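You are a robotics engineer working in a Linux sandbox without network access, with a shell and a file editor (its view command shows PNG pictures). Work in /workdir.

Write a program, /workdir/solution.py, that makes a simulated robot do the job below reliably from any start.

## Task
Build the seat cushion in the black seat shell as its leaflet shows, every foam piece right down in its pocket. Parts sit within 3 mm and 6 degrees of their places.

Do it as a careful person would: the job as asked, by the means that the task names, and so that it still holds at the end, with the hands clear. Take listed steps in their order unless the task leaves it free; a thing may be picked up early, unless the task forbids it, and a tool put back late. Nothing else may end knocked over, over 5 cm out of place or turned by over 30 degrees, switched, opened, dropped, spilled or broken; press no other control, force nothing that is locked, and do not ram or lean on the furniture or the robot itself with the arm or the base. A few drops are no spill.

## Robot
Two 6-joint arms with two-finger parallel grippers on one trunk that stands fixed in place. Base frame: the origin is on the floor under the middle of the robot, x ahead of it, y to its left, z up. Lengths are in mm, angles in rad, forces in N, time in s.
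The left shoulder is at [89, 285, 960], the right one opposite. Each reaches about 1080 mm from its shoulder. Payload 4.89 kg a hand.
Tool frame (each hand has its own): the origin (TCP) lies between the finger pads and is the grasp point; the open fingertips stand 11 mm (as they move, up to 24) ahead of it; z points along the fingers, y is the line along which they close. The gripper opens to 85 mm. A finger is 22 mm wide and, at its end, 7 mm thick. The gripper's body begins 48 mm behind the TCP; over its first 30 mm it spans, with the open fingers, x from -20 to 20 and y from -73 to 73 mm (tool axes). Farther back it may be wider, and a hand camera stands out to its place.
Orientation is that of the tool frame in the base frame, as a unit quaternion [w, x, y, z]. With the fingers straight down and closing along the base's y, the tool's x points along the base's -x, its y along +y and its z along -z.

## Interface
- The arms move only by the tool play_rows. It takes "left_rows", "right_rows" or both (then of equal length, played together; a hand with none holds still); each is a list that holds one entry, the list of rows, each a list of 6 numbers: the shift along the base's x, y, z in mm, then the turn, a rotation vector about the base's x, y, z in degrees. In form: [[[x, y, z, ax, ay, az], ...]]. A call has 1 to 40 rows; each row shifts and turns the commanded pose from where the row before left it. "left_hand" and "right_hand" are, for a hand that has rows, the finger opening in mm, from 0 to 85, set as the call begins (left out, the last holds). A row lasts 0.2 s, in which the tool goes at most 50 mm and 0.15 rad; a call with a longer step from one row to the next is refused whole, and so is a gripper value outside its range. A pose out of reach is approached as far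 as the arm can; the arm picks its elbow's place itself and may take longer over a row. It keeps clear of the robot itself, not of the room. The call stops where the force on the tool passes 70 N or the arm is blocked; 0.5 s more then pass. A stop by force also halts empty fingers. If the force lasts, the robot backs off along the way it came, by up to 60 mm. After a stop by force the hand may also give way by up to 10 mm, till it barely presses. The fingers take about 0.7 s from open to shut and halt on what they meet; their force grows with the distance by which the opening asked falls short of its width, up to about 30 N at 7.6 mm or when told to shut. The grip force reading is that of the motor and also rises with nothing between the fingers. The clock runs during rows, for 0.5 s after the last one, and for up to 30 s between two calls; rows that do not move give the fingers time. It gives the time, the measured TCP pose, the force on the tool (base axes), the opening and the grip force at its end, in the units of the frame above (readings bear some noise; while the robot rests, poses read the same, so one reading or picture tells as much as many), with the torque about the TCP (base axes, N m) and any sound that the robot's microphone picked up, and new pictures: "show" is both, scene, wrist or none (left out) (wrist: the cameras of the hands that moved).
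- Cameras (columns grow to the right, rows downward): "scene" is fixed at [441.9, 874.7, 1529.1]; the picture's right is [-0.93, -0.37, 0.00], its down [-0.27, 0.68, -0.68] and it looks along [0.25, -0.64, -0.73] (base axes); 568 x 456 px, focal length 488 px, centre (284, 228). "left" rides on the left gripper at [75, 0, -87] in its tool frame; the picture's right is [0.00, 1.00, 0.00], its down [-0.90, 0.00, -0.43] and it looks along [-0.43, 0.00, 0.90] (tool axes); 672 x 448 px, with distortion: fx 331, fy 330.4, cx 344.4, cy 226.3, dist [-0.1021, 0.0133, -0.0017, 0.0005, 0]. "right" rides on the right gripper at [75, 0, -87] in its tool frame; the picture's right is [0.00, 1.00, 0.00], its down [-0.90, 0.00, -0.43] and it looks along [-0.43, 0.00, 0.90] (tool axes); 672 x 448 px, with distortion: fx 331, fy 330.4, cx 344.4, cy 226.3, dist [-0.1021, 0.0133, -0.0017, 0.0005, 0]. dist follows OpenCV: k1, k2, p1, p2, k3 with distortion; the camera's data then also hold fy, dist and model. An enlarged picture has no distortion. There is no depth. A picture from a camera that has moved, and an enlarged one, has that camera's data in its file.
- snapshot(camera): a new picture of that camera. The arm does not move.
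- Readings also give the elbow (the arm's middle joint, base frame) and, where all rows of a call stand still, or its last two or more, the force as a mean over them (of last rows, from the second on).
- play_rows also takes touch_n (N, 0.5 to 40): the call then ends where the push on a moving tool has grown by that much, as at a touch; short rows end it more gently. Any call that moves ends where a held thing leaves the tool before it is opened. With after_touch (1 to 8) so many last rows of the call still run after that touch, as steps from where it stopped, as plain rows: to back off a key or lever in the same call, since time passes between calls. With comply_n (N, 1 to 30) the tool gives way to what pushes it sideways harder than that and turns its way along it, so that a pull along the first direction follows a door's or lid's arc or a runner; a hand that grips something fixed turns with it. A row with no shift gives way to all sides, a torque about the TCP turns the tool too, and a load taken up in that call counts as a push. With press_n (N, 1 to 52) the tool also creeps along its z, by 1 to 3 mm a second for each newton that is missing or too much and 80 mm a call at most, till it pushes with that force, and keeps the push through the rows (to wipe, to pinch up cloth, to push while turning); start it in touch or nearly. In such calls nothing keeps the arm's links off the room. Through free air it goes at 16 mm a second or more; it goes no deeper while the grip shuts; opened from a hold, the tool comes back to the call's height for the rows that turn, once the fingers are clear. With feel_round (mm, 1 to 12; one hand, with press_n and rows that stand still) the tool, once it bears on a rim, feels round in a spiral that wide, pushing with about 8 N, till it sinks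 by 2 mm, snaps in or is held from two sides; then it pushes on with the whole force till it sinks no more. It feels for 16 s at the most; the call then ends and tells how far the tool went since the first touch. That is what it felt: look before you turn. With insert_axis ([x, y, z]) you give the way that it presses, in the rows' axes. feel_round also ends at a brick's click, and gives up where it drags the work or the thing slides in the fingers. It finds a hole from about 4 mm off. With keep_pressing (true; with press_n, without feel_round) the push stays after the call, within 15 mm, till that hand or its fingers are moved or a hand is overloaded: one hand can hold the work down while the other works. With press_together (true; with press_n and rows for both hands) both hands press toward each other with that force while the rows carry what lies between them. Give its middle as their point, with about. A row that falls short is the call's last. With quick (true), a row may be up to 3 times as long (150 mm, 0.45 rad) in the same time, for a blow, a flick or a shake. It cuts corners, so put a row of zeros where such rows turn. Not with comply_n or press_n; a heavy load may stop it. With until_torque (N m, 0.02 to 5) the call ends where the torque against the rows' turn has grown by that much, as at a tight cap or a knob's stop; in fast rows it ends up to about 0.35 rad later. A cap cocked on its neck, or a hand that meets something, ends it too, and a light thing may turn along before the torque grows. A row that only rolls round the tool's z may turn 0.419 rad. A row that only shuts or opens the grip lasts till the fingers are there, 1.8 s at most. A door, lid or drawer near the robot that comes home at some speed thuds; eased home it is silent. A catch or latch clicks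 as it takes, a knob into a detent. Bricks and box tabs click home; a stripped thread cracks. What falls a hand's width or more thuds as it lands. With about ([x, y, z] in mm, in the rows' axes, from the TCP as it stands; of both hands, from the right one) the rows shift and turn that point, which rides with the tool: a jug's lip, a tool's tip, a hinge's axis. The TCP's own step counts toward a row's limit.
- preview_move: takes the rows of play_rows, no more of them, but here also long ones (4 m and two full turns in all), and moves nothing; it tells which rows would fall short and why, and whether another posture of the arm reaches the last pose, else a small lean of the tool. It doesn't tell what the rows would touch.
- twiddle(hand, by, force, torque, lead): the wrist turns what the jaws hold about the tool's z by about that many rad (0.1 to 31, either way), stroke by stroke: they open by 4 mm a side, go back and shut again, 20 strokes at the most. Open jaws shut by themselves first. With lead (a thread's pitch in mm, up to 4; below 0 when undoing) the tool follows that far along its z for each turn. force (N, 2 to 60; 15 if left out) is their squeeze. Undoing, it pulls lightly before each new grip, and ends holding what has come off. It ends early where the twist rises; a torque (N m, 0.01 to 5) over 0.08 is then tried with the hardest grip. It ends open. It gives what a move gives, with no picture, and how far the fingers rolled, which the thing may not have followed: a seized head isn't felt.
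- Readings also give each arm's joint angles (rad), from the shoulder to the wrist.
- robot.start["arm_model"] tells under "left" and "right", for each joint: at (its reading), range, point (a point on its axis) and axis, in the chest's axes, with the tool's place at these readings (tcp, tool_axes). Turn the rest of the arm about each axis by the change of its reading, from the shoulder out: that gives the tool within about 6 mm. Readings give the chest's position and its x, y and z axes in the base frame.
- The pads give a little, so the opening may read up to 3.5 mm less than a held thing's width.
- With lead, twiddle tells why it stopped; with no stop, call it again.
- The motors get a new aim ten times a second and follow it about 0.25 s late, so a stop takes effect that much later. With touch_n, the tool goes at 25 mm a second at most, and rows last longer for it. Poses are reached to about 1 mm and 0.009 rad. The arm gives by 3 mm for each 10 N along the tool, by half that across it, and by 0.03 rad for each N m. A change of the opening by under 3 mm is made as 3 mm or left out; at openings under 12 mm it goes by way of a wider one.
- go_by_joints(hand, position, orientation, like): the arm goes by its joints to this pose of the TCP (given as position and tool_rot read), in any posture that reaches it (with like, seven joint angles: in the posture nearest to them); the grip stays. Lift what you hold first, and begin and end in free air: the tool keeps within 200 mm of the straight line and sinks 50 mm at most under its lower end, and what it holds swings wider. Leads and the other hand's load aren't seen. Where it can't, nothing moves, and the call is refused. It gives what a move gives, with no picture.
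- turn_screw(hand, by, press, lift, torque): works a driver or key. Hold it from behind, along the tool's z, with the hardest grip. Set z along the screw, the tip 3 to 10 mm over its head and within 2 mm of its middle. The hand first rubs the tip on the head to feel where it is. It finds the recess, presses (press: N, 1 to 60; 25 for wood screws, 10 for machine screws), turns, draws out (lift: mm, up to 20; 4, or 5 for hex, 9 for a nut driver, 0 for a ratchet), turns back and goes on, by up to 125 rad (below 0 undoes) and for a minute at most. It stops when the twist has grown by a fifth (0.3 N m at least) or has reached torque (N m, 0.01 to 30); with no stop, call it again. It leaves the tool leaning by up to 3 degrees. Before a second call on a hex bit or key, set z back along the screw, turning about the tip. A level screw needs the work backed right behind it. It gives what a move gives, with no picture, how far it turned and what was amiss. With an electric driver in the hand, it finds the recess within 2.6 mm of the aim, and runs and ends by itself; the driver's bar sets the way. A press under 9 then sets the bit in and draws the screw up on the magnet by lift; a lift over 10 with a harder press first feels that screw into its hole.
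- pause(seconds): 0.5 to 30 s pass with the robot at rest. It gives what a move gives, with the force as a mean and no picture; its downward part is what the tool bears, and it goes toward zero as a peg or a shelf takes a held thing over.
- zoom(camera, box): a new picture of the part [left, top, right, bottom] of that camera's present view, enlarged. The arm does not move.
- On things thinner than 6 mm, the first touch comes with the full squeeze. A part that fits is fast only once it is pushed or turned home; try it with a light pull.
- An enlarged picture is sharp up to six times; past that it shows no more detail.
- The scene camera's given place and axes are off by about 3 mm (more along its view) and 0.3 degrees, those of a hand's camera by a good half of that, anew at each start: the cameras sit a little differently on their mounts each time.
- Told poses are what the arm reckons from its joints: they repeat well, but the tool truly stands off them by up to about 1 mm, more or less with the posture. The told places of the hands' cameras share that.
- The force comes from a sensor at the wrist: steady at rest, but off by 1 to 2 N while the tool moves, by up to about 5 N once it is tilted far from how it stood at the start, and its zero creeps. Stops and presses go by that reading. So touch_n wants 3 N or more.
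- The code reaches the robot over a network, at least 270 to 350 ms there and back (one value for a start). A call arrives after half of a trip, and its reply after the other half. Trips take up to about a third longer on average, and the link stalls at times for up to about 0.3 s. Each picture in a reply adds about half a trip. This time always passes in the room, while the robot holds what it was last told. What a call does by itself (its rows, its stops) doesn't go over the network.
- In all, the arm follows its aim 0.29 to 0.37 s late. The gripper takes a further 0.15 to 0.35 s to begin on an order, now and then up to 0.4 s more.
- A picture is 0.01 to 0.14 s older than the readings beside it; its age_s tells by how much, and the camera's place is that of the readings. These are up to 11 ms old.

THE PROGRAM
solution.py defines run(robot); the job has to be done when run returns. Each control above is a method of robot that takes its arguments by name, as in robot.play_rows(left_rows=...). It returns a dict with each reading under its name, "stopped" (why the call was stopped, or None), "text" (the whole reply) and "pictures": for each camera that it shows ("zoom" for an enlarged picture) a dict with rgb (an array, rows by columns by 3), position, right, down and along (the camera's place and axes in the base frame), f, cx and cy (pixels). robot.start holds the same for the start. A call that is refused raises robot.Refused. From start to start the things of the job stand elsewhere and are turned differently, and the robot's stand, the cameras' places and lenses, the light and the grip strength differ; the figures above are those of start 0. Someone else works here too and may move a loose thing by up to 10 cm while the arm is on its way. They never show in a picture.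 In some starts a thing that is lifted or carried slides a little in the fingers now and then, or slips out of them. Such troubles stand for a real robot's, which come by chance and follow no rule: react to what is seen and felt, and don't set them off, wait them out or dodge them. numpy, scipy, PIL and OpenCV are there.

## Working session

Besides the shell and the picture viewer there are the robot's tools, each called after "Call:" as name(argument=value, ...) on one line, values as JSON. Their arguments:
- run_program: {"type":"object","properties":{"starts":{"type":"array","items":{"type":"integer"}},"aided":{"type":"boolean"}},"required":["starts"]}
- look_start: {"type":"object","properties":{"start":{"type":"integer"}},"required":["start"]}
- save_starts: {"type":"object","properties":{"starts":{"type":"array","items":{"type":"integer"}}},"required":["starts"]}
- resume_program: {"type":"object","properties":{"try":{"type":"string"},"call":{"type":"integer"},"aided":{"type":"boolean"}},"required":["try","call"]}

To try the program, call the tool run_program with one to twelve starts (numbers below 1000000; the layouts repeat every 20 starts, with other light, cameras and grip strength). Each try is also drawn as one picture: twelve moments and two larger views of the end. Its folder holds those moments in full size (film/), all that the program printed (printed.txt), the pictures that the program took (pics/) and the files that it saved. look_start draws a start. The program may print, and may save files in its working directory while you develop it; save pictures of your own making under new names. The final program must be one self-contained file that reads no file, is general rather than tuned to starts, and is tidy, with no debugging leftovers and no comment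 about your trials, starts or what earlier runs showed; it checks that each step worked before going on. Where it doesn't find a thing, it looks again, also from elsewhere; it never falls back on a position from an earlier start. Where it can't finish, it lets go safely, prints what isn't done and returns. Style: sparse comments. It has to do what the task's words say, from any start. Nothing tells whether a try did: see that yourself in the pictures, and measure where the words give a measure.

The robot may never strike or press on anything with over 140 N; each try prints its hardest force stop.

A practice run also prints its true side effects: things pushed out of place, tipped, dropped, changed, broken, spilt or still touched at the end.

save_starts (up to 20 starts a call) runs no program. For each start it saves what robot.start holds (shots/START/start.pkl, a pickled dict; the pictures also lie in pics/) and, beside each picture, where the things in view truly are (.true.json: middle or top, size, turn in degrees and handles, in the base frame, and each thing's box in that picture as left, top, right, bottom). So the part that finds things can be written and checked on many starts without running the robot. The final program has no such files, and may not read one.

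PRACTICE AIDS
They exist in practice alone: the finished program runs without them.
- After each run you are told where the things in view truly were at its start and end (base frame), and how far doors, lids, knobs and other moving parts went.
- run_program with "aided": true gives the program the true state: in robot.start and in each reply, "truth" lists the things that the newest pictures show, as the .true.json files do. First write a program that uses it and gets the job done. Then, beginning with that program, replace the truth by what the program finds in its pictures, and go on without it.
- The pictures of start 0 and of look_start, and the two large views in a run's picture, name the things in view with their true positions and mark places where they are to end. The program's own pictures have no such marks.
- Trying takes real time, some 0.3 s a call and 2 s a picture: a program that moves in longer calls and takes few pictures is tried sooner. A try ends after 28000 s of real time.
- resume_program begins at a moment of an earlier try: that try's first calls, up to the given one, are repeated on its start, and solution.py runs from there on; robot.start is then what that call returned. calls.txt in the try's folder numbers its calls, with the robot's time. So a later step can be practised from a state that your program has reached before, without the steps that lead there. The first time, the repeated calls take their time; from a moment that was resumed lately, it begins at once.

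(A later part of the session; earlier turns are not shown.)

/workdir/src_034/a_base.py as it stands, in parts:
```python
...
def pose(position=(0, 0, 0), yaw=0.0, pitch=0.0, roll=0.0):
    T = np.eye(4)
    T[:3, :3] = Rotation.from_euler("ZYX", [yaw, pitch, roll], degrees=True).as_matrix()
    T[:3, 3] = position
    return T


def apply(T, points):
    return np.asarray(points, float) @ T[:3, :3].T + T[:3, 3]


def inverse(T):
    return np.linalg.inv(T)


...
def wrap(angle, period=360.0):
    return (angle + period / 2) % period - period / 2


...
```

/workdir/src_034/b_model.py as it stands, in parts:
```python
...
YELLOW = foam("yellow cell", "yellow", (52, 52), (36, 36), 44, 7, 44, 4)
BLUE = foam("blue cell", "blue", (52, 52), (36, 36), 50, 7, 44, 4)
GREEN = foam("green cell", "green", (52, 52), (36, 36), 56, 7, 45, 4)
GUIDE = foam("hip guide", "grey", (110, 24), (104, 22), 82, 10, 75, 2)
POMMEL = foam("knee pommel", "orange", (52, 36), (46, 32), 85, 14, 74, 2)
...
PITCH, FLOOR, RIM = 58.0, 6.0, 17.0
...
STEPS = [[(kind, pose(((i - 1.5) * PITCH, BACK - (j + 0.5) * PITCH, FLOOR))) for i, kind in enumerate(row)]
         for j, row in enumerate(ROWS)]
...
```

```bash
cd /workdir && ls runs/034_start502; cat > chk.py <<'EOF'
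import numpy as np
# end poses as reported; order: shell, g b g g g y b g b y y b, guide guide pommel
D={
500:"720 219 748 -90;683 306 774 0;741 189 771 -180;683 189 774 0;740 306 774 -90;741 131 774 -180;799 248 768 90;799 132 771 0;683 131 774 -90;798 306 771 0;740 248 768 -180;799 190 768 0;682 248 771 180;770 88 787 -89;769 351 787 -90;632 218 788 -90",
501:"579 160 748 -90;542 131 774 90;658 247 771 -90;542 247 774 -90;542 73 774 90;600 247 774 -180;600 189 768 0;600 131 771 0;600 73 774 180;658 73 771 -180;658 131 768 0;658 189 768 0;542 189 771 0;629 29 787 90;629 291 787 -90;491 160 788 90",
502:"583 105 748 -92;548 193 774 -92;546 135 771 89;544 19 774 179;544 77 774 89;601 17 774 -92;663 132 768 -1;664 190 771 -91;606 192 774 -92;602 76 771 179;661 74 768 179;605 133 768 -1;659 16 771 -2;636 235 787 -92;629 -28 787 -92;495 108 788 -91",
503:"729 160 748 -90;692 247 774 0;808 72 771 0;692 131 774 -180;750 73 774 0;750 247 774 180;808 189 768 90;808 247 771 -180;692 73 774 0;692 189 771 -90;750 189 768 90;808 131 768 -90;750 131 771 90;779 291 787 -90;779 28 787 90;641 160 788 -90",
504:"445 97 748 -97;405 73 774 -7;513 1 771 173;398 15 774 -97;419 189 774 -97;456 8 774 83;527 116 768 -97;534 174 771 173;477 181 774 -97;412 131 771 173;469 123 768 -97;521 59 768 173;463 66 771 173;511 221 787 83;480 -40 787 83;358 108 788 -97",
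505:"471 111 748 -89;493 25 774 1;548 200 771 -89;432 198 774 -89;434 82 774 91;490 199 774 -89;549 142 768 -179;551 26 771 -89;435 24 774 1;433 140 771 -179;551 84 768 91;492 141 768 -179;492 83 771 1;523 -19 787 -89;519 244 787 -89;383 109 788 91",
506:"511 113 748 -91;472 26 774 179;588 24 771 -91;534 200 774 -91;473 85 774 -91;529 25 774 -91;533 141 768 89;531 83 771 89;476 201 774 179;591 198 771 89;589 82 768 -91;590 140 768 179;474 143 771 -91;564 244 787 -91;557 -20 787 89;423 115 788 89",
507:"711 183 748 -173;678 216 774 -173;736 223 771 -83;620 209 774 -173;627 151 774 -173;793 230 774 97;750 108 768 -173;807 115 771 7;800 172 774 -83;634 94 771 7;742 165 768 7;692 100 768 97;685 158 771 -83;848 149 787 -173;587 117 787 7;700 270 788 -173",
508:"726 156 748 -97;757 240 774 -96;743 126 771 173;737 68 774 173;685 132 774 -7;678 75 774 83;801 118 768 83;794 60 771 83;700 247 774 83;815 234 771 -7;750 183 768 173;808 175 768 -97;693 190 771 173;760 21 787 -97;791 280 787 83;640 167 788 -97",
509:"626 177 748 -89;649 91 774 -179;647 149 771 1;591 90 774 1;589 148 774 -179;587 264 774 -179;705 150 768 1;703 266 771 -179;645 265 774 -89;706 92 771 91;646 207 768 -89;704 208 768 91;588 205 771 -179;678 47 787 -89;673 309 787 91;538 176 788 91",
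510:"479 110 748 -90;500 23 774 90;558 197 771 -180;442 23 774 90;442 81 774 90;442 197 774 -90;558 81 768 90;442 139 771 -90;500 198 774 -90;500 81 771 -90;500 139 768 0;558 139 768 180;558 23 771 90;529 242 787 90;529 -21 787 -90;391 110 788 -90",
511:"517 205 748 -90;479 176 774 -90;596 292 771 -90;480 293 774 -90;479 118 774 90;538 293 774 0;596 234 768 90;480 235 771 -90;537 118 774 -90;596 118 771 0;538 234 768 -90;596 176 768 -91;537 176 771 90;567 337 787 90;566 73 787 -90;429 205 788 -90",
}
from lib import *
order=[GREEN,BLUE,GREEN,GREEN,GREEN,YELLOW,BLUE,GREEN,BLUE,YELLOW,YELLOW,BLUE,GUIDE,GUIDE,POMMEL]
places=[p for s in STEPS for p in s]
def check(D):
  for k,s in D.items():
    a=np.array([[float(x) for x in r.split()] for r in s.split(';')]); S=pose((*a[0,:2],740),a[0,3]); used=set(); w=np.zeros(3)
    for kind,r in zip(order,a[1:]):
        q=apply(inverse(S),r[:3]); d,i=min((np.hypot(*(q-p[:3,3])[:2]),i) for i,(kk,p) in enumerate(places) if kk is kind); used.add(i)
        w=np.maximum(w,[d,abs(q[2]-FLOOR-kind.height/2),abs(wrap(r[3]-a[0,3],360/kind.turns))])
    print(k,len(used),'worst xy %.1f z %.1f yaw %.0f'%tuple(w),'OK' if len(used)==15 and w[0]<3 and w[1]<1.1 and w[2]<6 else 'FAIL')
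if __name__=='__main__': check(D)
EOF
python chk.py
```

```text
calls.txt
film
film.png
pics
printed.txt
solution.py
500 15 worst xy 1.4 z 0.5 yaw 1 OK
501 15 worst xy 1.0 z 0.5 yaw 0 OK
502 15 worst xy 1.7 z 0.5 yaw 1 OK
503 15 worst xy 1.0 z 0.5 yaw 0 OK
504 15 worst xy 1.6 z 0.5 yaw 0 OK
505 15 worst xy 1.2 z 0.5 yaw 0 OK
506 15 worst xy 2.1 z 0.5 yaw 0 OK
507 15 worst xy 1.1 z 0.5 yaw 0 OK
508 15 worst xy 1.4 z 0.5 yaw 1 OK
509 15 worst xy 1.1 z 0.5 yaw 0 OK
510 15 worst xy 1.0 z 0.5 yaw 0 OK
511 15 worst xy 1.4 z 0.5 yaw 1 OK
```

View /workdir/runs/034_start502/film.png

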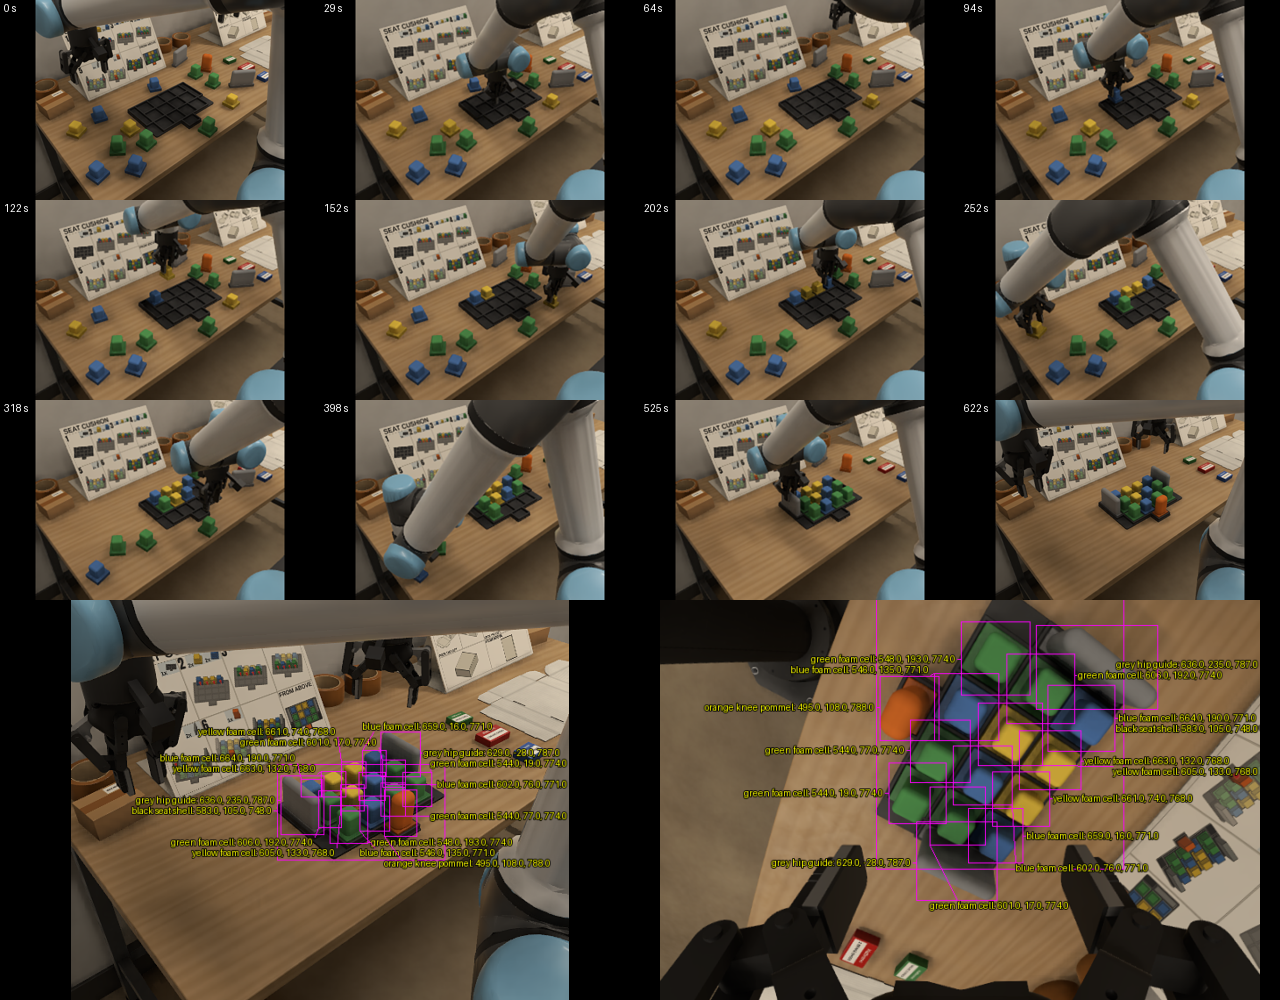

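Call:
run_program(starts=[512,513,514,515,516,517,518,519,527,533,534,554])

```text
start 512: the program ran to its end; ended at 622 s after 230 calls; force stops 0; side effects: none; picture: runs/035_start512/film.png
truly, at the start (base frame, mm): black seat shell middle [589.0, 223.0, 748.0], turned -89.0 degrees; green foam cell middle [507.0, 461.0, 768.0], turned 113.0 degrees; blue foam cell middle [715.0, 603.0, 765.0], turned 109.0 degrees; green foam cell middle [752.0, 2.0, 768.0], turned 25.0 degrees; green foam cell middle [755.0, 406.0, 768.0], turned -149.0 degrees; green foam cell middle [683.0, -95.0, 768.0], turned -94.0 degrees; yellow foam cell middle [592.0, 418.0, 762.0], turned -92.0 degrees; blue foam cell middle [595.0, 510.0, 765.0], turned 43.0 degrees; green foam cell middle [789.0, 212.0, 768.0], turned 175.0 degrees; blue foam cell middle [505.0, 567.0, 765.0], turned -78.0 degrees; yellow foam cell middle [773.0, 92.0, 762.0], turned 9.0 degrees; yellow foam cell middle [664.0, 423.0, 762.0], turned -86.0 degrees; blue foam cell middle [816.0, 505.0, 765.0], turned 132.0 degrees; grey hip guide middle [613.0, 5.0, 781.0], turned -110.0 degrees; grey hip guide middle [521.0, -136.0, 781.0], turned 99.0 degrees; orange knee pommel middle [775.0, -112.0, 782.0], turned -162.0 degrees
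truly, at the end (base frame, mm): black seat shell middle [589.0, 223.0, 748.0], turned -89.0 degrees; green foam cell middle [552.0, 193.0, 774.0], turned 91.0 degrees; blue foam cell middle [610.0, 195.0, 771.0], turned 91.0 degrees; green foam cell middle [612.0, 136.0, 774.0], turned 1.0 degrees; green foam cell middle [554.0, 135.0, 774.0], turned -179.0 degrees; green foam cell middle [550.0, 309.0, 774.0], turned -88.0 degrees; yellow foam cell middle [667.0, 254.0, 768.0], turned -89.0 degrees; blue foam cell middle [669.0, 138.0, 771.0], turned 1.0 degrees; green foam cell middle [608.0, 310.0, 774.0], turned -179.0 degrees; blue foam cell middle [666.0, 312.0, 771.0], turned -89.0 degrees; yellow foam cell middle [609.0, 252.0, 768.0], turned 1.0 degrees; yellow foam cell middle [668.0, 195.0, 768.0], turned -89.0 degrees; blue foam cell middle [551.0, 251.0, 771.0], turned 91.0 degrees; grey hip guide middle [636.0, 355.0, 787.0], turned -89.0 degrees; grey hip guide middle [641.0, 93.0, 787.0], turned 91.0 degrees; orange knee pommel middle [502.0, 221.0, 788.0], turned 91.0 degrees

start 513: the program ran to its end; ended at 623 s after 234 calls; force stops 0; side effects: none; picture: runs/035_start513/film.png
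truly, at the start (base frame, mm): black seat shell middle [535.0, 208.0, 748.0], turned 167.0 degrees; green foam cell middle [410.0, 449.0, 768.0], turned -128.0 degrees; blue foam cell middle [694.0, 556.0, 765.0], turned -143.0 degrees; green foam cell middle [408.0, -160.0, 768.0], turned -77.0 degrees; green foam cell middle [511.0, 553.0, 768.0], turned -131.0 degrees; green foam cell middle [526.0, -9.0, 768.0], turned -73.0 degrees; yellow foam cell middle [506.0, 452.0, 762.0], turned -96.0 degrees; blue foam cell middle [640.0, 417.0, 765.0], turned -20.0 degrees; green foam cell middle [802.0, -66.0, 768.0], turned -108.0 degrees; blue foam cell middle [398.0, 555.0, 765.0], turned 131.0 degrees; yellow foam cell middle [502.0, -154.0, 762.0], turned 132.0 degrees; yellow foam cell middle [606.0, 497.0, 762.0], turned -88.0 degrees; blue foam cell middle [599.0, 596.0, 765.0], turned -21.0 degrees; grey hip guide middle [425.0, -72.0, 781.0], turned -88.0 degrees; grey hip guide middle [609.0, -162.0, 781.0], turned -91.0 degrees; orange knee pommel middle [676.0, -91.0, 782.0], turned -80.0 degrees
truly, at the end (base frame, mm): black seat shell middle [535.0, 208.0, 748.0], turned 167.0 degrees; green foam cell middle [445.0, 207.0, 774.0], turned -103.0 degrees; blue foam cell middle [502.0, 194.0, 771.0], turned 167.0 degrees; green foam cell middle [629.0, 224.0, 774.0], turned -102.0 degrees; green foam cell middle [515.0, 250.0, 774.0], turned -102.0 degrees; green foam cell middle [616.0, 168.0, 774.0], turned -103.0 degrees; yellow foam cell middle [490.0, 137.0, 768.0], turned -103.0 degrees; blue foam cell middle [603.0, 111.0, 771.0], turned -13.0 degrees; green foam cell middle [459.0, 263.0, 774.0], turned 167.0 degrees; blue foam cell middle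 [572.0, 238.0, 771.0], turned 77.0 degrees; yellow foam cell middle [559.0, 181.0, 768.0], turned 167.0 degrees; yellow foam cell middle [546.0, 124.0, 768.0], turned -103.0 degrees; blue foam cell middle [433.0, 150.0, 771.0], turned -13.0 degrees; grey hip guide middle [652.0, 130.0, 787.0], turned -13.0 degrees; grey hip guide middle [396.0, 188.0, 787.0], turned -13.0 degrees; orange knee pommel middle [554.0, 293.0, 788.0], turned 167.0 degrees

start 514: the program ran to its end; ended at 698 s after 262 calls; force stops 0; side effects: none; picture: runs/035_start514/film.png
truly, at the start (base frame, mm): black seat shell middle [629.0, 210.0, 748.0], turned -90.0 degrees; green foam cell middle [560.0, 471.0, 768.0], turned 94.0 degrees; blue foam cell middle [802.0, 344.0, 765.0], turned -20.0 degrees; green foam cell middle [505.0, 16.0, 768.0], turned 91.0 degrees; green foam cell middle [844.0, 591.0, 768.0], turned 87.0 degrees; green foam cell middle [490.0, -162.0, 768.0], turned -171.0 degrees; yellow foam cell middle [698.0, 416.0, 762.0], turned -36.0 degrees; blue foam cell middle [633.0, 599.0, 765.0], turned -75.0 degrees; green foam cell middle [732.0, -138.0, 768.0], turned 68.0 degrees; blue foam cell middle [500.0, 589.0, 765.0], turned -162.0 degrees; yellow foam cell middle [703.0, 0.0, 762.0], turned 54.0 degrees; yellow foam cell middle [796.0, 483.0, 762.0], turned 109.0 degrees; blue foam cell middle [714.0, 561.0, 765.0], turned -163.0 degrees; grey hip guide middle [824.0, 3.0, 781.0], turned -27.0 degrees; grey hip guide middle [615.0, -83.0, 781.0], turned -70.0 degrees; orange knee pommel middle [814.0, -126.0, 782.0], turned 40.0 degrees
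truly, at the end (base frame, mm): black seat shell middle [629.0, 210.0, 748.0], turned -90.0 degrees; green foam cell middle [650.0, 123.0, 774.0], turned 90.0 degrees; blue foam cell middle [708.0, 297.0, 771.0], turned 0.0 degrees; green foam cell middle [650.0, 297.0, 774.0], turned 90.0 degrees; green foam cell middle [592.0, 181.0, 774.0], turned 90.0 degrees; green foam cell middle [592.0, 297.0, 774.0], turned -180.0 degrees; yellow foam cell middle [708.0, 181.0, 768.0], turned 0.0 degrees; blue foam cell middle [650.0, 181.0, 771.0], turned -90.0 degrees; green foam cell middle [592.0, 123.0, 774.0], turned 90.0 degrees; blue foam cell middle [592.0, 239.0, 771.0], turned 180.0 degrees; yellow foam cell middle [650.0, 239.0, 768.0], turned 90.0 degrees; yellow foam cell middle [708.0, 239.0, 768.0], turned 90.0 degrees; blue foam cell middle [708.0, 123.0, 771.0], turned 180.0 degrees; grey hip guide middle [679.0, 79.0, 787.0], turned -90.0 degrees; grey hip guide middle [679.0, 341.0, 787.0], turned -90.0 degrees; orange knee pommel middle [541.0, 210.0, 788.0], turned 90.0 degrees
A yellow cell has left the fingers; looking for it.
A blue cell has left the fingers; looking for it.
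A green cell has left the fingers; looking for it.

start 515: the program ran to its end; ended at 724 s after 263 calls; force stops 0; side effects: none; picture: runs/035_start515/film.png
truly, at the start (base frame, mm): black seat shell middle [629.0, 160.0, 748.0], turned -90.0 degrees; green foam cell middle [608.0, 422.0, 768.0], turned 110.0 degrees; blue foam cell middle [567.0, 543.0, 765.0], turned 115.0 degrees; green foam cell middle [463.0, -199.0, 768.0], turned 10.0 degrees; green foam cell middle [508.0, 378.0, 768.0], turned -22.0 degrees; green foam cell middle [591.0, -102.0, 768.0], turned -96.0 degrees; yellow foam cell middle [710.0, 524.0, 762.0], turned 150.0 degrees; blue foam cell middle [815.0, 288.0, 765.0], turned 172.0 degrees; green foam cell middle [685.0, -62.0, 768.0], turned -169.0 degrees; blue foam cell middle [488.0, 531.0, 765.0], turned -96.0 degrees; yellow foam cell middle [811.0, 2.0, 762.0], turned 17.0 degrees; yellow foam cell middle [472.0, 174.0, 762.0], turned -173.0 degrees; blue foam cell middle [730.0, 417.0, 765.0], turned -65.0 degrees; grey hip guide middle [804.0, -146.0, 781.0], turned -26.0 degrees; grey hip guide middle [623.0, -209.0, 781.0], turned 90.0 degrees; orange knee pommel middle [810.0, 109.0, 782.0], turned -90.0 degrees
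truly, at the end (base frame, mm): black seat shell middle [629.0, 160.0, 748.0], turned -90.0 degrees; green foam cell middle [592.0, 247.0, 774.0], turned 90.0 degrees; blue foam cell middle [650.0, 131.0, 771.0], turned 90.0 degrees; green foam cell middle [592.0, 73.0, 774.0], turned -90.0 degrees; green foam cell middle [592.0, 131.0, 774.0], turned 0.0 degrees; green foam cell middle [650.0, 73.0, 774.0], turned -90.0 degrees; yellow foam cell middle [650.0, 189.0, 768.0], turned -180.0 degrees; blue foam cell middle [708.0, 247.0, 771.0], turned -180.0 degrees; green foam cell middle [650.0, 247.0, 774.0], turned -180.0 degrees; blue foam cell middle [592.0, 189.0, 771.0], turned -90.0 degrees; yellow foam cell middle [708.0, 131.0, 768.0], turned 1.0 degrees; yellow foam cell middle [708.0, 189.0, 768.0], turned -180.0 degrees; blue foam cell middle [708.0, 72.0, 771.0], turned -90.0 degrees; grey hip guide middle [679.0, 29.0, 787.0], turned -90.0 degrees; grey hip guide middle [679.0, 291.0, 787.0], turned 90.0 degrees; orange knee pommel middle [541.0, 160.0, 788.0], turned -90.0 degrees
A green cell has left the fingers; looking for it.
A knee pommel has left the fingers; looking for it.

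start 516: the program ran to its end; ended at 654 s after 235 calls; force stops 0; side effects: none; picture: runs/035_start516/film.png
truly, at the start (base frame, mm): black seat shell middle [438.0, 136.0, 748.0], turned -97.0 degrees; green foam cell middle [446.0, 372.0, 768.0], turned -85.0 degrees; blue foam cell middle [688.0, 472.0, 765.0], turned -162.0 degrees; green foam cell middle [395.0, -129.0, 768.0], turned -37.0 degrees; green foam cell middle [524.0, 387.0, 768.0], turned -169.0 degrees; green foam cell middle [366.0, -226.0, 768.0], turned 106.0 degrees; yellow foam cell middle [644.0, 173.0, 762.0], turned 117.0 degrees; blue foam cell middle [358.0, 491.0, 765.0], turned 132.0 degrees; green foam cell middle [622.0, 69.0, 768.0], turned 105.0 degrees; blue foam cell middle [461.0, 494.0, 765.0], turned -170.0 degrees; yellow foam cell middle [483.0, -230.0, 762.0], turned -136.0 degrees; yellow foam cell middle [649.0, 335.0, 762.0], turned 166.0 degrees; blue foam cell middle [566.0, 495.0, 765.0], turned 174.0 degrees; grey hip guide middle [548.0, -121.0, 781.0], turned 33.0 degrees; grey hip guide middle [631.0, -47.0, 781.0], turned -8.0 degrees; orange knee pommel middle [643.0, -269.0, 782.0], turned 0.0 degrees
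truly, at the end (base frame, mm): black seat shell middle [438.0, 136.0, 748.0], turned -97.0 degrees; green foam cell middle [449.0, 47.0, 774.0], turned -97.0 degrees; blue foam cell middle [456.0, 104.0, 771.0], turned 173.0 degrees; green foam cell middle [470.0, 220.0, 774.0], turned -7.0 degrees; green foam cell middle [398.0, 112.0, 774.0], turned 174.0 degrees; green foam cell middle [412.0, 227.0, 774.0], turned 83.0 degrees; yellow foam cell middle [520.0, 155.0, 768.0], turned 84.0 degrees; blue foam cell middle [405.0, 169.0, 771.0], turned 83.0 degrees; green foam cell middle [392.0, 54.0, 774.0], turned 174.0 degrees; blue foam cell middle [527.0, 213.0, 771.0], turned 173.0 degrees; yellow foam cell middle [463.0, 162.0, 768.0], turned 173.0 degrees; yellow foam cell middle [514.0, 97.0, 768.0], turned 173.0 degrees; blue foam cell middle [507.0, 40.0, 771.0], turned 173.0 degrees; grey hip guide middle [504.0, 260.0, 787.0], turned 83.0 degrees; grey hip guide middle [472.0, 0.0, 787.0], turned -97.0 degrees; orange knee pommel middle [351.0, 146.0, 788.0], turned 83.0 degrees

start 517: the program ran to its end; ended at 693 s after 251 calls; force stops 0; side effects: none; picture: runs/035_start517/film.png
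truly, at the start (base frame, mm): black seat shell middle [629.0, 260.0, 748.0], turned -90.0 degrees; green foam cell middle [465.0, 405.0, 768.0], turned -170.0 degrees; blue foam cell middle [653.0, 519.0, 765.0], turned 91.0 degrees; green foam cell middle [695.0, 48.0, 768.0], turned -71.0 degrees; green foam cell middle [530.0, 625.0, 768.0], turned 18.0 degrees; green foam cell middle [813.0, 287.0, 768.0], turned -160.0 degrees; yellow foam cell middle [786.0, 461.0, 762.0], turned -158.0 degrees; blue foam cell middle [689.0, 635.0, 765.0], turned -24.0 degrees; green foam cell middle [685.0, -42.0, 768.0], turned 94.0 degrees; blue foam cell middle [550.0, 527.0, 765.0], turned -162.0 degrees; yellow foam cell middle [606.0, 59.0, 762.0], turned -115.0 degrees; yellow foam cell middle [823.0, 376.0, 762.0], turned -15.0 degrees; blue foam cell middle [815.0, 589.0, 765.0], turned 22.0 degrees; grey hip guide middle [601.0, -83.0, 781.0], turned -32.0 degrees; grey hip guide middle [805.0, -129.0, 781.0], turned 96.0 degrees; orange knee pommel middle [494.0, -30.0, 782.0], turned -49.0 degrees
truly, at the end (base frame, mm): black seat shell middle [629.0, 260.0, 748.0], turned -90.0 degrees; green foam cell middle [592.0, 231.0, 774.0], turned 180.0 degrees; blue foam cell middle [708.0, 347.0, 771.0], turned 90.0 degrees; green foam cell middle [650.0, 173.0, 774.0], turned -90.0 degrees; green foam cell middle [592.0, 173.0, 774.0], turned 0.0 degrees; green foam cell middle [650.0, 347.0, 774.0], turned -180.0 degrees; yellow foam cell middle [708.0, 231.0, 768.0], turned 180.0 degrees; blue foam cell middle [592.0, 289.0, 771.0], turned 0.0 degrees; green foam cell middle [592.0, 347.0, 774.0], turned 90.0 degrees; blue foam cell middle [708.0, 173.0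, 771.0], turned -180.0 degrees; yellow foam cell middle [651.0, 289.0, 768.0], turned -90.0 degrees; yellow foam cell middle [708.0, 289.0, 768.0], turned 0.0 degrees; blue foam cell middle [650.0, 231.0, 771.0], turned 0.0 degrees; grey hip guide middle [679.0, 392.0, 787.0], turned -90.0 degrees; grey hip guide middle [679.0, 129.0, 787.0], turned 90.0 degrees; orange knee pommel middle [541.0, 260.0, 788.0], turned 90.0 degrees
A green cell has left the fingers; looking for it.

start 518: the program ran to its end; ended at 636 s after 231 calls; force stops 0; side effects: none; picture: runs/035_start518/film.png
truly, at the start (base frame, mm): black seat shell middle [579.0, 260.0, 748.0], turned -90.0 degrees; green foam cell middle [770.0, 586.0, 768.0], turned 167.0 degrees; blue foam cell middle [652.0, 654.0, 765.0], turned -176.0 degrees; green foam cell middle [751.0, 150.0, 768.0], turned -132.0 degrees; green foam cell middle [648.0, 572.0, 768.0], turned 117.0 degrees; green foam cell middle [625.0, -103.0, 768.0], turned -104.0 degrees; yellow foam cell middle [748.0, 348.0, 762.0], turned 16.0 degrees; blue foam cell middle [452.0, 488.0, 765.0], turned 25.0 degrees; green foam cell middle [751.0, 240.0, 768.0], turned -28.0 degrees; blue foam cell middle [526.0, 627.0, 765.0], turned 128.0 degrees; yellow foam cell middle [498.0, -77.0, 762.0], turned -93.0 degrees; yellow foam cell middle [685.0, 462.0, 762.0], turned -69.0 degrees; blue foam cell middle [543.0, 489.0, 765.0], turned -99.0 degrees; grey hip guide middle [509.0, 27.0, 781.0], turned 98.0 degrees; grey hip guide middle [628.0, 28.0, 781.0], turned 138.0 degrees; orange knee pommel middle [729.0, -82.0, 782.0], turned 142.0 degrees
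truly, at the end (base frame, mm): black seat shell middle [579.0, 260.0, 748.0], turned -90.0 degrees; green foam cell middle [542.0, 173.0, 774.0], turned 180.0 degrees; blue foam cell middle [600.0, 231.0, 771.0], turned -180.0 degrees; green foam cell middle [600.0, 173.0, 774.0], turned -90.0 degrees; green foam cell middle [542.0, 231.0, 774.0], turned 90.0 degrees; green foam cell middle [542.0, 347.0, 774.0], turned -90.0 degrees; yellow foam cell middle [658.0, 289.0, 768.0], turned -1.0 degrees; blue foam cell middle [658.0, 347.0, 771.0], turned 1.0 degrees; green foam cell middle [600.0, 347.0, 774.0], turned 0.0 degrees; blue foam cell middle [542.0, 289.0, 771.0], turned 90.0 degrees; yellow foam cell middle [600.0, 289.0, 768.0], turned -90.0 degrees; yellow foam cell middle [658.0, 231.0, 768.0], turned -90.0 degrees; blue foam cell middle [658.0, 172.0, 771.0], turned -90.0 degrees; grey hip guide middle [629.0, 391.0, 787.0], turned 90.0 degrees; grey hip guide middle [629.0, 128.0, 787.0], turned 90.0 degrees; orange knee pommel middle [491.0, 260.0, 788.0], turned -90.0 degrees

start 519: the program ran to its end; ended at 623 s after 230 calls; force stops 0; side effects: none; picture: runs/035_start519/film.png
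truly, at the start (base frame, mm): black seat shell middle [536.0, 236.0, 748.0], turned -1.0 degrees; green foam cell middle [406.0, 459.0, 768.0], turned -92.0 degrees; blue foam cell middle [445.0, 641.0, 765.0], turned 110.0 degrees; green foam cell middle [587.0, 70.0, 768.0], turned -110.0 degrees; green foam cell middle [506.0, 399.0, 768.0], turned 173.0 degrees; green foam cell middle [556.0, -9.0, 768.0], turned -82.0 degrees; yellow foam cell middle [460.0, 550.0, 762.0], turned -41.0 degrees; blue foam cell middle [579.0, 559.0, 765.0], turned -92.0 degrees; green foam cell middle [713.0, -103.0, 768.0], turned 95.0 degrees; blue foam cell middle [658.0, 460.0, 765.0], turned 171.0 degrees; yellow foam cell middle [619.0, -99.0, 762.0], turned 108.0 degrees; yellow foam cell middle [618.0, 639.0, 762.0], turned 21.0 degrees; blue foam cell middle [735.0, 571.0, 765.0], turned 73.0 degrees; grey hip guide middle [377.0, -72.0, 781.0], turned -13.0 degrees; grey hip guide middle [725.0, -19.0, 781.0], turned -67.0 degrees; orange knee pommel middle [448.0, -75.0, 782.0], turned 77.0 degrees
truly, at the end (base frame, mm): black seat shell middle [536.0, 236.0, 748.0], turned -1.0 degrees; green foam cell middle [565.0, 199.0, 774.0], turned -91.0 degrees; blue foam cell middle [566.0, 257.0, 771.0], turned 89.0 degrees; green foam cell middle [624.0, 255.0, 774.0], turned -91.0 degrees; green foam cell middle [450.0, 259.0, 774.0], turned 178.0 degrees; green foam cell middle [449.0, 201.0, 774.0], turned -91.0 degrees; yellow foam cell middle [567.0, 315.0, 768.0], turned -1.0 degrees; blue foam cell middle [452.0, 318.0, 771.0], turned -91.0 degrees; green foam cell middle [622.0, 197.0, 774.0], turned 179.0 degrees; blue foam cell middle [625.0, 313.0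, 771.0], turned 179.0 degrees; yellow foam cell middle [508.0, 258.0, 768.0], turned 89.0 degrees; yellow foam cell middle [510.0, 316.0, 768.0], turned -1.0 degrees; blue foam cell middle [507.0, 200.0, 771.0], turned 88.0 degrees; grey hip guide middle [669.0, 283.0, 787.0], turned -1.0 degrees; grey hip guide middle [406.0, 290.0, 787.0], turned -1.0 degrees; orange knee pommel middle [534.0, 149.0, 788.0], turned -1.0 degrees

start 527: the program ran to its end; ended at 726 s after 262 calls; force stops 0; side effects: none; picture: runs/035_start527/film.png
truly, at the start (base frame, mm): black seat shell middle [711.0, 183.0, 748.0], turned -173.0 degrees; green foam cell middle [602.0, 419.0, 768.0], turned -140.0 degrees; blue foam cell middle [749.0, 545.0, 765.0], turned -86.0 degrees; green foam cell middle [616.0, -18.0, 768.0], turned -103.0 degrees; green foam cell middle [845.0, 369.0, 768.0], turned -170.0 degrees; green foam cell middle [523.0, -16.0, 768.0], turned 131.0 degrees; yellow foam cell middle [719.0, 465.0, 762.0], turned 141.0 degrees; blue foam cell middle [527.0, 557.0, 765.0], turned 38.0 degrees; green foam cell middle [712.0, -36.0, 768.0], turned -61.0 degrees; blue foam cell middle [627.0, 522.0, 765.0], turned 18.0 degrees; yellow foam cell middle [749.0, -164.0, 762.0], turned -25.0 degrees; yellow foam cell middle [884.0, 553.0, 762.0], turned 125.0 degrees; blue foam cell middle [884.0, 469.0, 765.0], turned -106.0 degrees; grey hip guide middle [563.0, -90.0, 781.0], turned -90.0 degrees; grey hip guide middle [571.0, -160.0, 781.0], turned 74.0 degrees; orange knee pommel middle [838.0, -59.0, 782.0], turned -112.0 degrees
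truly, at the end (base frame, mm): black seat shell middle [711.0, 183.0, 748.0], turned -173.0 degrees; green foam cell middle [678.0, 215.0, 774.0], turned -173.0 degrees; blue foam cell middle [685.0, 158.0, 771.0], turned -83.0 degrees; green foam cell middle [620.0, 209.0, 774.0], turned -173.0 degrees; green foam cell middle [627.0, 151.0, 774.0], turned -173.0 degrees; green foam cell middle [793.0, 230.0, 774.0], turned 97.0 degrees; yellow foam cell middle [749.0, 108.0, 768.0], turned -173.0 degrees; blue foam cell middle [807.0, 115.0, 771.0], turned 7.0 degrees; green foam cell middle [799.0, 172.0, 774.0], turned -83.0 degrees; blue foam cell middle [735.0, 223.0, 771.0], turned 7.0 degrees; yellow foam cell middle [743.0, 165.0, 768.0], turned 7.0 degrees; yellow foam cell middle [692.0, 100.0, 768.0], turned 97.0 degrees; blue foam cell middle [635.0, 93.0, 771.0], turned -83.0 degrees; grey hip guide middle [847.0, 149.0, 787.0], turned -173.0 degrees; grey hip guide middle [587.0, 117.0, 787.0], turned 7.0 degrees; orange knee pommel middle [700.0, 269.0, 788.0], turned -173.0 degrees

start 533: the program ran to its end; ended at 644 s after 231 calls; force stops 0; side effects: none; picture: runs/035_start533/film.png
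truly, at the start (base frame, mm): black seat shell middle [535.0, 208.0, 748.0], turned 167.0 degrees; green foam cell middle [410.0, 449.0, 768.0], turned -128.0 degrees; blue foam cell middle [694.0, 556.0, 765.0], turned -143.0 degrees; green foam cell middle [408.0, -160.0, 768.0], turned -77.0 degrees; green foam cell middle [511.0, 553.0, 768.0], turned -131.0 degrees; green foam cell middle [526.0, -9.0, 768.0], turned -73.0 degrees; yellow foam cell middle [506.0, 452.0, 762.0], turned -96.0 degrees; blue foam cell middle [640.0, 417.0, 765.0], turned -20.0 degrees; green foam cell middle [802.0, -66.0, 768.0], turned -108.0 degrees; blue foam cell middle [398.0, 555.0, 765.0], turned 131.0 degrees; yellow foam cell middle [502.0, -154.0, 762.0], turned 132.0 degrees; yellow foam cell middle [606.0, 497.0, 762.0], turned -88.0 degrees; blue foam cell middle [599.0, 596.0, 765.0], turned -21.0 degrees; grey hip guide middle [425.0, -72.0, 781.0], turned -88.0 degrees; grey hip guide middle [609.0, -162.0, 781.0], turned -91.0 degrees; orange knee pommel middle [676.0, -91.0, 782.0], turned -80.0 degrees
truly, at the end (base frame, mm): black seat shell middle [535.0, 208.0, 748.0], turned 167.0 degrees; green foam cell middle [445.0, 206.0, 774.0], turned -103.0 degrees; blue foam cell middle [503.0, 194.0, 771.0], turned 167.0 degrees; green foam cell middle [628.0, 224.0, 774.0], turned -103.0 degrees; green foam cell middle [515.0, 251.0, 774.0], turned -103.0 degrees; green foam cell middle [616.0, 168.0, 774.0], turned -103.0 degrees; yellow foam cell middle [490.0, 137.0, 768.0], turned -103.0 degrees; blue foam cell middle [603.0, 111.0, 771.0], turned -13.0 degrees; green foam cell middle [458.0, 264.0, 774.0], turned 167.0 degrees; blue foam cell middle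 [572.0, 237.0, 771.0], turned 77.0 degrees; yellow foam cell middle [559.0, 181.0, 768.0], turned 167.0 degrees; yellow foam cell middle [546.0, 124.0, 768.0], turned -103.0 degrees; blue foam cell middle [433.0, 150.0, 771.0], turned -13.0 degrees; grey hip guide middle [652.0, 129.0, 787.0], turned -13.0 degrees; grey hip guide middle [396.0, 188.0, 787.0], turned -12.0 degrees; orange knee pommel middle [555.0, 293.0, 788.0], turned 167.0 degrees

start 534: the program ran to its end; ended at 635 s after 231 calls; force stops 0; side effects: none; picture: runs/035_start534/film.png
truly, at the start (base frame, mm): black seat shell middle [629.0, 210.0, 748.0], turned -90.0 degrees; green foam cell middle [560.0, 471.0, 768.0], turned 94.0 degrees; blue foam cell middle [802.0, 344.0, 765.0], turned -20.0 degrees; green foam cell middle [505.0, 16.0, 768.0], turned 91.0 degrees; green foam cell middle [844.0, 591.0, 768.0], turned 87.0 degrees; green foam cell middle [490.0, -162.0, 768.0], turned -171.0 degrees; yellow foam cell middle [698.0, 416.0, 762.0], turned -36.0 degrees; blue foam cell middle [633.0, 599.0, 765.0], turned -75.0 degrees; green foam cell middle [732.0, -138.0, 768.0], turned 68.0 degrees; blue foam cell middle [500.0, 589.0, 765.0], turned -162.0 degrees; yellow foam cell middle [703.0, 0.0, 762.0], turned 54.0 degrees; yellow foam cell middle [796.0, 483.0, 762.0], turned 109.0 degrees; blue foam cell middle [714.0, 561.0, 765.0], turned -163.0 degrees; grey hip guide middle [824.0, 3.0, 781.0], turned -27.0 degrees; grey hip guide middle [615.0, -83.0, 781.0], turned -70.0 degrees; orange knee pommel middle [814.0, -126.0, 782.0], turned 40.0 degrees
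truly, at the end (base frame, mm): black seat shell middle [629.0, 210.0, 748.0], turned -90.0 degrees; green foam cell middle [650.0, 123.0, 774.0], turned 90.0 degrees; blue foam cell middle [708.0, 297.0, 771.0], turned 0.0 degrees; green foam cell middle [650.0, 297.0, 774.0], turned 90.0 degrees; green foam cell middle [592.0, 181.0, 774.0], turned 90.0 degrees; green foam cell middle [592.0, 297.0, 774.0], turned 180.0 degrees; yellow foam cell middle [708.0, 181.0, 768.0], turned 0.0 degrees; blue foam cell middle [650.0, 180.0, 771.0], turned -90.0 degrees; green foam cell middle [592.0, 123.0, 774.0], turned 90.0 degrees; blue foam cell middle [592.0, 239.0, 771.0], turned -180.0 degrees; yellow foam cell middle [650.0, 239.0, 768.0], turned 90.0 degrees; yellow foam cell middle [708.0, 239.0, 768.0], turned 90.0 degrees; blue foam cell middle [708.0, 122.0, 771.0], turned 180.0 degrees; grey hip guide middle [679.0, 79.0, 787.0], turned -90.0 degrees; grey hip guide middle [679.0, 341.0, 787.0], turned -90.0 degrees; orange knee pommel middle [541.0, 210.0, 788.0], turned 90.0 degrees

start 554: the program ran to its end; ended at 637 s after 229 calls; force stops 0; side effects: none; picture: runs/035_start554/film.png
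truly, at the start (base frame, mm): black seat shell middle [629.0, 210.0, 748.0], turned -90.0 degrees; green foam cell middle [560.0, 471.0, 768.0], turned 94.0 degrees; blue foam cell middle [802.0, 344.0, 765.0], turned -20.0 degrees; green foam cell middle [505.0, 16.0, 768.0], turned 91.0 degrees; green foam cell middle [844.0, 591.0, 768.0], turned 87.0 degrees; green foam cell middle [490.0, -162.0, 768.0], turned -171.0 degrees; yellow foam cell middle [698.0, 416.0, 762.0], turned -36.0 degrees; blue foam cell middle [633.0, 599.0, 765.0], turned -75.0 degrees; green foam cell middle [732.0, -138.0, 768.0], turned 68.0 degrees; blue foam cell middle [500.0, 589.0, 765.0], turned -162.0 degrees; yellow foam cell middle [703.0, 0.0, 762.0], turned 54.0 degrees; yellow foam cell middle [796.0, 483.0, 762.0], turned 109.0 degrees; blue foam cell middle [714.0, 561.0, 765.0], turned -163.0 degrees; grey hip guide middle [824.0, 3.0, 781.0], turned -27.0 degrees; grey hip guide middle [615.0, -83.0, 781.0], turned -70.0 degrees; orange knee pommel middle [814.0, -126.0, 782.0], turned 40.0 degrees
truly, at the end (base frame, mm): black seat shell middle [629.0, 210.0, 748.0], turned -90.0 degrees; green foam cell middle [650.0, 123.0, 774.0], turned 90.0 degrees; blue foam cell middle [708.0, 297.0, 771.0], turned 0.0 degrees; green foam cell middle [650.0, 297.0, 774.0], turned 90.0 degrees; green foam cell middle [592.0, 181.0, 774.0], turned 90.0 degrees; green foam cell middle [592.0, 297.0, 774.0], turned 180.0 degrees; yellow foam cell middle [708.0, 181.0, 768.0], turned 0.0 degrees; blue foam cell middle [650.0, 181.0, 771.0], turned -91.0 degrees; green foam cell middle [592.0, 123.0, 774.0], turned 90.0 degrees; blue foam cell middle [592.0, 239.0, 771.0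], turned 180.0 degrees; yellow foam cell middle [650.0, 239.0, 768.0], turned 90.0 degrees; yellow foam cell middle [708.0, 239.0, 768.0], turned 90.0 degrees; blue foam cell middle [708.0, 123.0, 771.0], turned 180.0 degrees; grey hip guide middle [679.0, 79.0, 787.0], turned -90.0 degrees; grey hip guide middle [679.0, 341.0, 787.0], turned -90.0 degrees; orange knee pommel middle [541.0, 210.0, 788.0], turned -90.0 degrees
```

```bash
cd /workdir && cat > chk2.py <<'EOF'
from chk import check
check({
512:"589 223 748 -89;552 193 774 91;610 195 771 91;612 136 774 1;554 135 774 -179;550 309 774 -88;667 254 768 -89;669 138 771 1;608 310 774 -179;666 312 771 -89;609 252 768 1;668 195 768 -89;551 251 771 91;636 355 787 -89;641 93 787 91;502 221 788 91",
513:"535 208 748 167;445 207 774 -103;502 194 771 167;629 224 774 -102;515 250 774 -102;616 168 774 -103;490 137 768 -103;603 111 771 -13;459 263 774 167;572 238 771 77;559 181 768 167;546 124 768 -103;433 150 771 -13;652 130 787 -13;396 188 787 -13;554 293 788 167",
514:"629 210 748 -90;650 123 774 90;708 297 771 0;650 297 774 90;592 181 774 90;592 297 774 -180;708 181 768 0;650 181 771 -90;592 123 774 90;592 239 771 180;650 239 768 90;708 239 768 90;708 123 771 180;679 79 787 -90;679 341 787 -90;541 210 788 90",
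515:"629 160 748 -90;592 247 774 90;650 131 771 90;592 73 774 -90;592 131 774 0;650 73 774 -90;650 189 768 -180;708 247 771 -180;650 247 774 -180;592 189 771 -90;708 131 768 1;708 189 768 -180;708 72 771 -90;679 29 787 -90;679 291 787 90;541 160 788 -90",
516:"438 136 748 -97;449 47 774 -97;456 104 771 173;470 220 774 -7;398 112 774 174;412 227 774 83;520 155 768 84;405 169 771 83;392 54 774 174;527 213 771 173;463 162 768 173;514 97 768 173;507 40 771 173;504 260 787 83;472 0 787 -97;351 146 788 83",
517:"629 260 748 -90;592 231 774 180;708 347 771 90;650 173 774 -90;592 173 774 0;650 347 774 -180;708 231 768 180;592 289 771 0;592 347 774 90;708 173 771 -180;651 289 768 -90;708 289 768 0;650 231 771 0;679 392 787 -90;679 129 787 90;541 260 788 90",
518:"579 260 748 -90;542 173 774 180;600 231 771 -180;600 173 774 -90;542 231 774 90;542 347 774 -90;658 289 768 -1;658 347 771 1;600 347 774 0;542 289 771 90;600 289 768 -90;658 231 768 -90;658 172 771 -90;629 391 787 90;629 128 787 90;491 260 788 -90",
519:"536 236 748 -1;565 199 774 -91;566 257 771 89;624 255 774 -91;450 259 774 178;449 201 774 -91;567 315 768 -1;452 318 771 -91;622 197 774 179;625 313 771 179;508 258 768 89;510 316 768 -1;507 200 771 88;669 283 787 -1;406 290 787 -1;534 149 788 -1",
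527:"711 183 748 -173;678 215 774 -173;685 158 771 -83;620 209 774 -173;627 151 774 -173;793 230 774 97;749 108 768 -173;807 115 771 7;799 172 774 -83;735 223 771 7;743 165 768 7;692 100 768 97;635 93 771 -83;847 149 787 -173;587 117 787 7;700 269 788 -173",
533:"535 208 748 167;445 206 774 -103;503 194 771 167;628 224 774 -103;515 251 774 -103;616 168 774 -103;490 137 768 -103;603 111 771 -13;458 264 774 167;572 237 771 77;559 181 768 167;546 124 768 -103;433 150 771 -13;652 129 787 -13;396 188 787 -12;555 293 788 167",
534:"629 210 748 -90;650 123 774 90;708 297 771 0;650 297 774 90;592 181 774 90;592 297 774 180;708 181 768 0;650 180 771 -90;592 123 774 90;592 239 771 -180;650 239 768 90;708 239 768 90;708 122 771 180;679 79 787 -90;679 341 787 -90;541 210 788 90",
554:"629 210 748 -90;650 123 774 90;708 297 771 0;650 297 774 90;592 181 774 90;592 297 774 180;708 181 768 0;650 181 771 -91;592 123 774 90;592 239 771 180;650 239 768 90;708 239 768 90;708 123 771 180;679 79 787 -90;679 341 787 -90;541 210 788 -90",
})
EOF
python chk2.py; cat runs/03[45]_*/printed.txt | sort | uniq -c; grep -l "left the fingers" runs/03[45]_*/printed.txt | wc -l; cmp solution.py solution_034.py && cmp solution.py runs/035_start554/solution.py && echo same; grep -n "#" solution.py | cut -c1-150; grep -n "^import\|^from\|truth\|open(" solution.py
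```

```text
512 15 worst xy 0.8 z 0.5 yaw 1 OK
513 15 worst xy 1.2 z 0.5 yaw 1 OK
514 15 worst xy 1.0 z 0.5 yaw 0 OK
515 15 worst xy 1.0 z 0.5 yaw 1 OK
516 15 worst xy 1.3 z 0.5 yaw 1 OK
517 15 worst xy 1.0 z 0.5 yaw 0 OK
518 15 worst xy 1.0 z 0.5 yaw 1 OK
519 15 worst xy 2.2 z 0.5 yaw 1 OK
527 15 worst xy 1.2 z 0.5 yaw 0 OK
533 15 worst xy 1.2 z 0.5 yaw 1 OK
534 15 worst xy 1.0 z 0.5 yaw 0 OK
554 15 worst xy 1.0 z 0.5 yaw 1 OK
      4 A blue cell has left the fingers; looking for it.
      4 A green cell has left the fingers; looking for it.
      1 A knee pommel has left the fingers; looking for it.
      2 A yellow cell has left the fingers; looking for it.
7
same
86:    grip: float = 0.0   # height of the TCP over the foot
87:    turns: int = 1      # how many ways round it is the same
115:# The shell's frame: x to the right and y to the back as in the leaflet's view from above.
125:# The leaflet's steps, each a list of (part, its place in the shell's frame).
181:# The leaflet's stand: the sheet leans back along its own z.
186:# A hue is log(red / green), log(blue / green). Each colour has a hue relative to the wood's,
187:# a tolerance and a range of lightness relative to the wood's.
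417:    share: float        # of the outline in view that lies on edges
419:    spread: np.ndarray  # standard errors along and about the body's axes
637:        # A guide's shaded sides are as dark as the shell.
713:# Heights over the tallest part of the TCP and of a carried part on the way, and over a grip for a look.
715:# How much wider than a part the fingers open to take it and to let it go.
888:    seen_from: float = 0.0        # how far off the camera was
889:    stray: bool = False           # it doesn't stand free on the bench
890:    only_eye: np.ndarray = None   # while it may be something else that looks so from there
926:        self.failed, self.drawn = [], []   # aims and drags that have been tried
1037:    grip: np.ndarray   # the part's pose in the tool frame
1058:    span: float        # of what the fingers pass on their way down
1089:    # What stands beside the bench isn't known, so the arm stays high there.
1153:        # A firm part that is caught by the knuckles or by its foot can swing in the grip.
1170:        # The squeeze turns the part square to the fingers.
1264:    # A part that leans on something is pressed on its low side.
1292:        # The hand turns on the way across, before it or after it.
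1304:# Places round the middle of the work from which the shell is sighted and the bench is searched.
1326:    # Moving and looking
1399:    # Finding the things
1580:    # Handling one part
1659:                # With so little room, one finger is to slide down the rounded top and not to land on the foot.
1714:        # A part that touches too soon wherever it is tried has turned in the fingers.
1737:            # An empty shell that has been moved by a pocket's width still fits fairly well.
1764:    # The job
7:import contextlib
8:import functools
9:import itertools
10:from dataclasses import dataclass, replace
12:import cv2
13:import numpy as np
14:from scipy.ndimage import uniform_filter
15:from scipy.spatial import ConvexHull
16:from scipy.spatial.transform import Rotation
```

View /workdir/runs/035_start515/film.png

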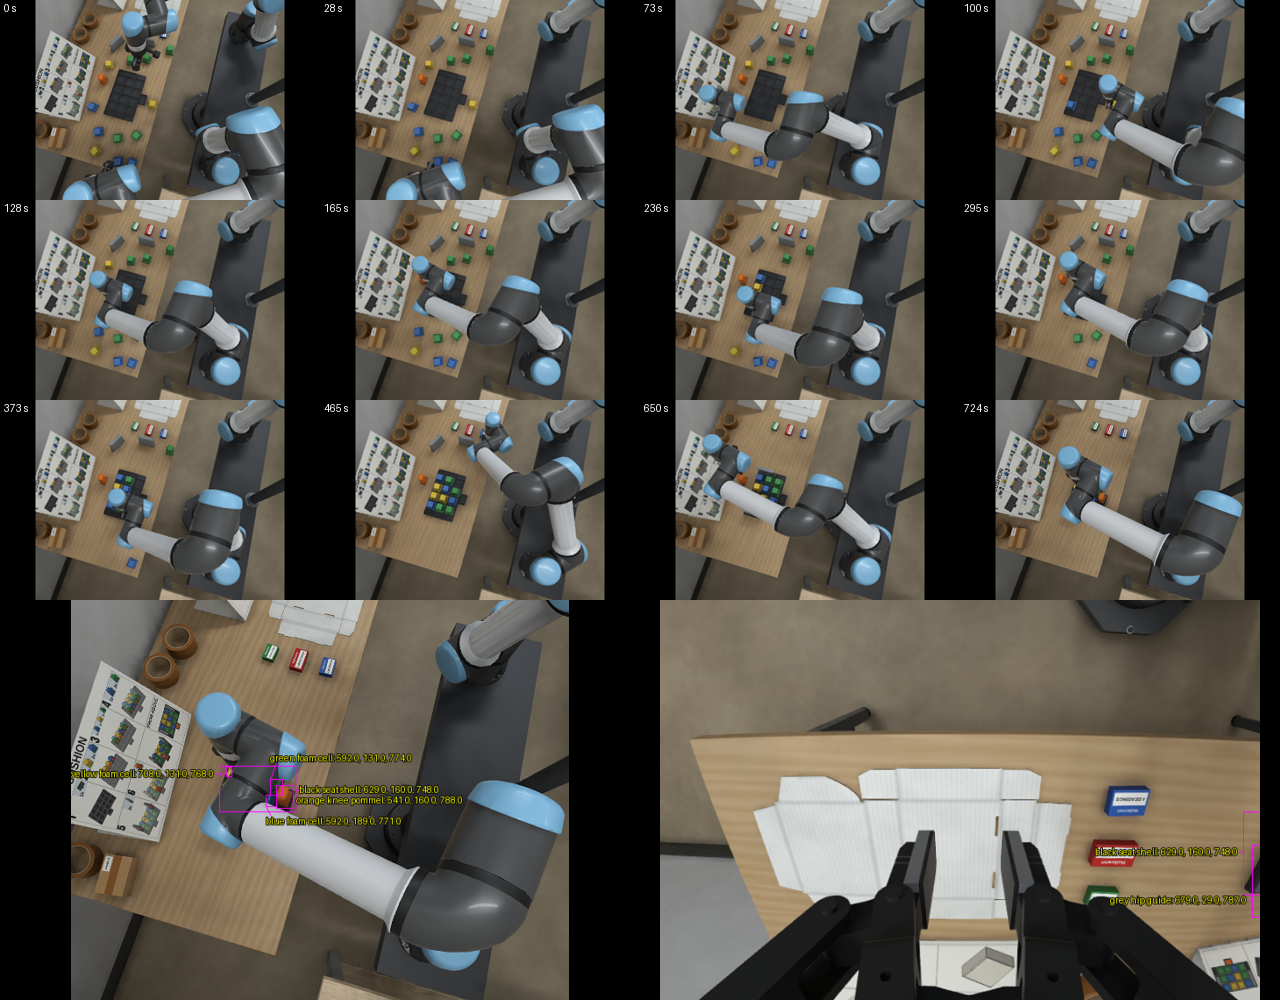

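```bash
cd /workdir && f=$(ls runs/035_start515/pics/*.png | sort -t/ -k4 -n | tail -1); echo $f; cp $f view/last515.png; tail -3 runs/035_start515/calls.txt | cut -c1-200
```

```text
runs/035_start515/pics/309_left.png
261 717.4 s play_rows
262 721.7 s play_rows
263 724.2 s play_rows
```

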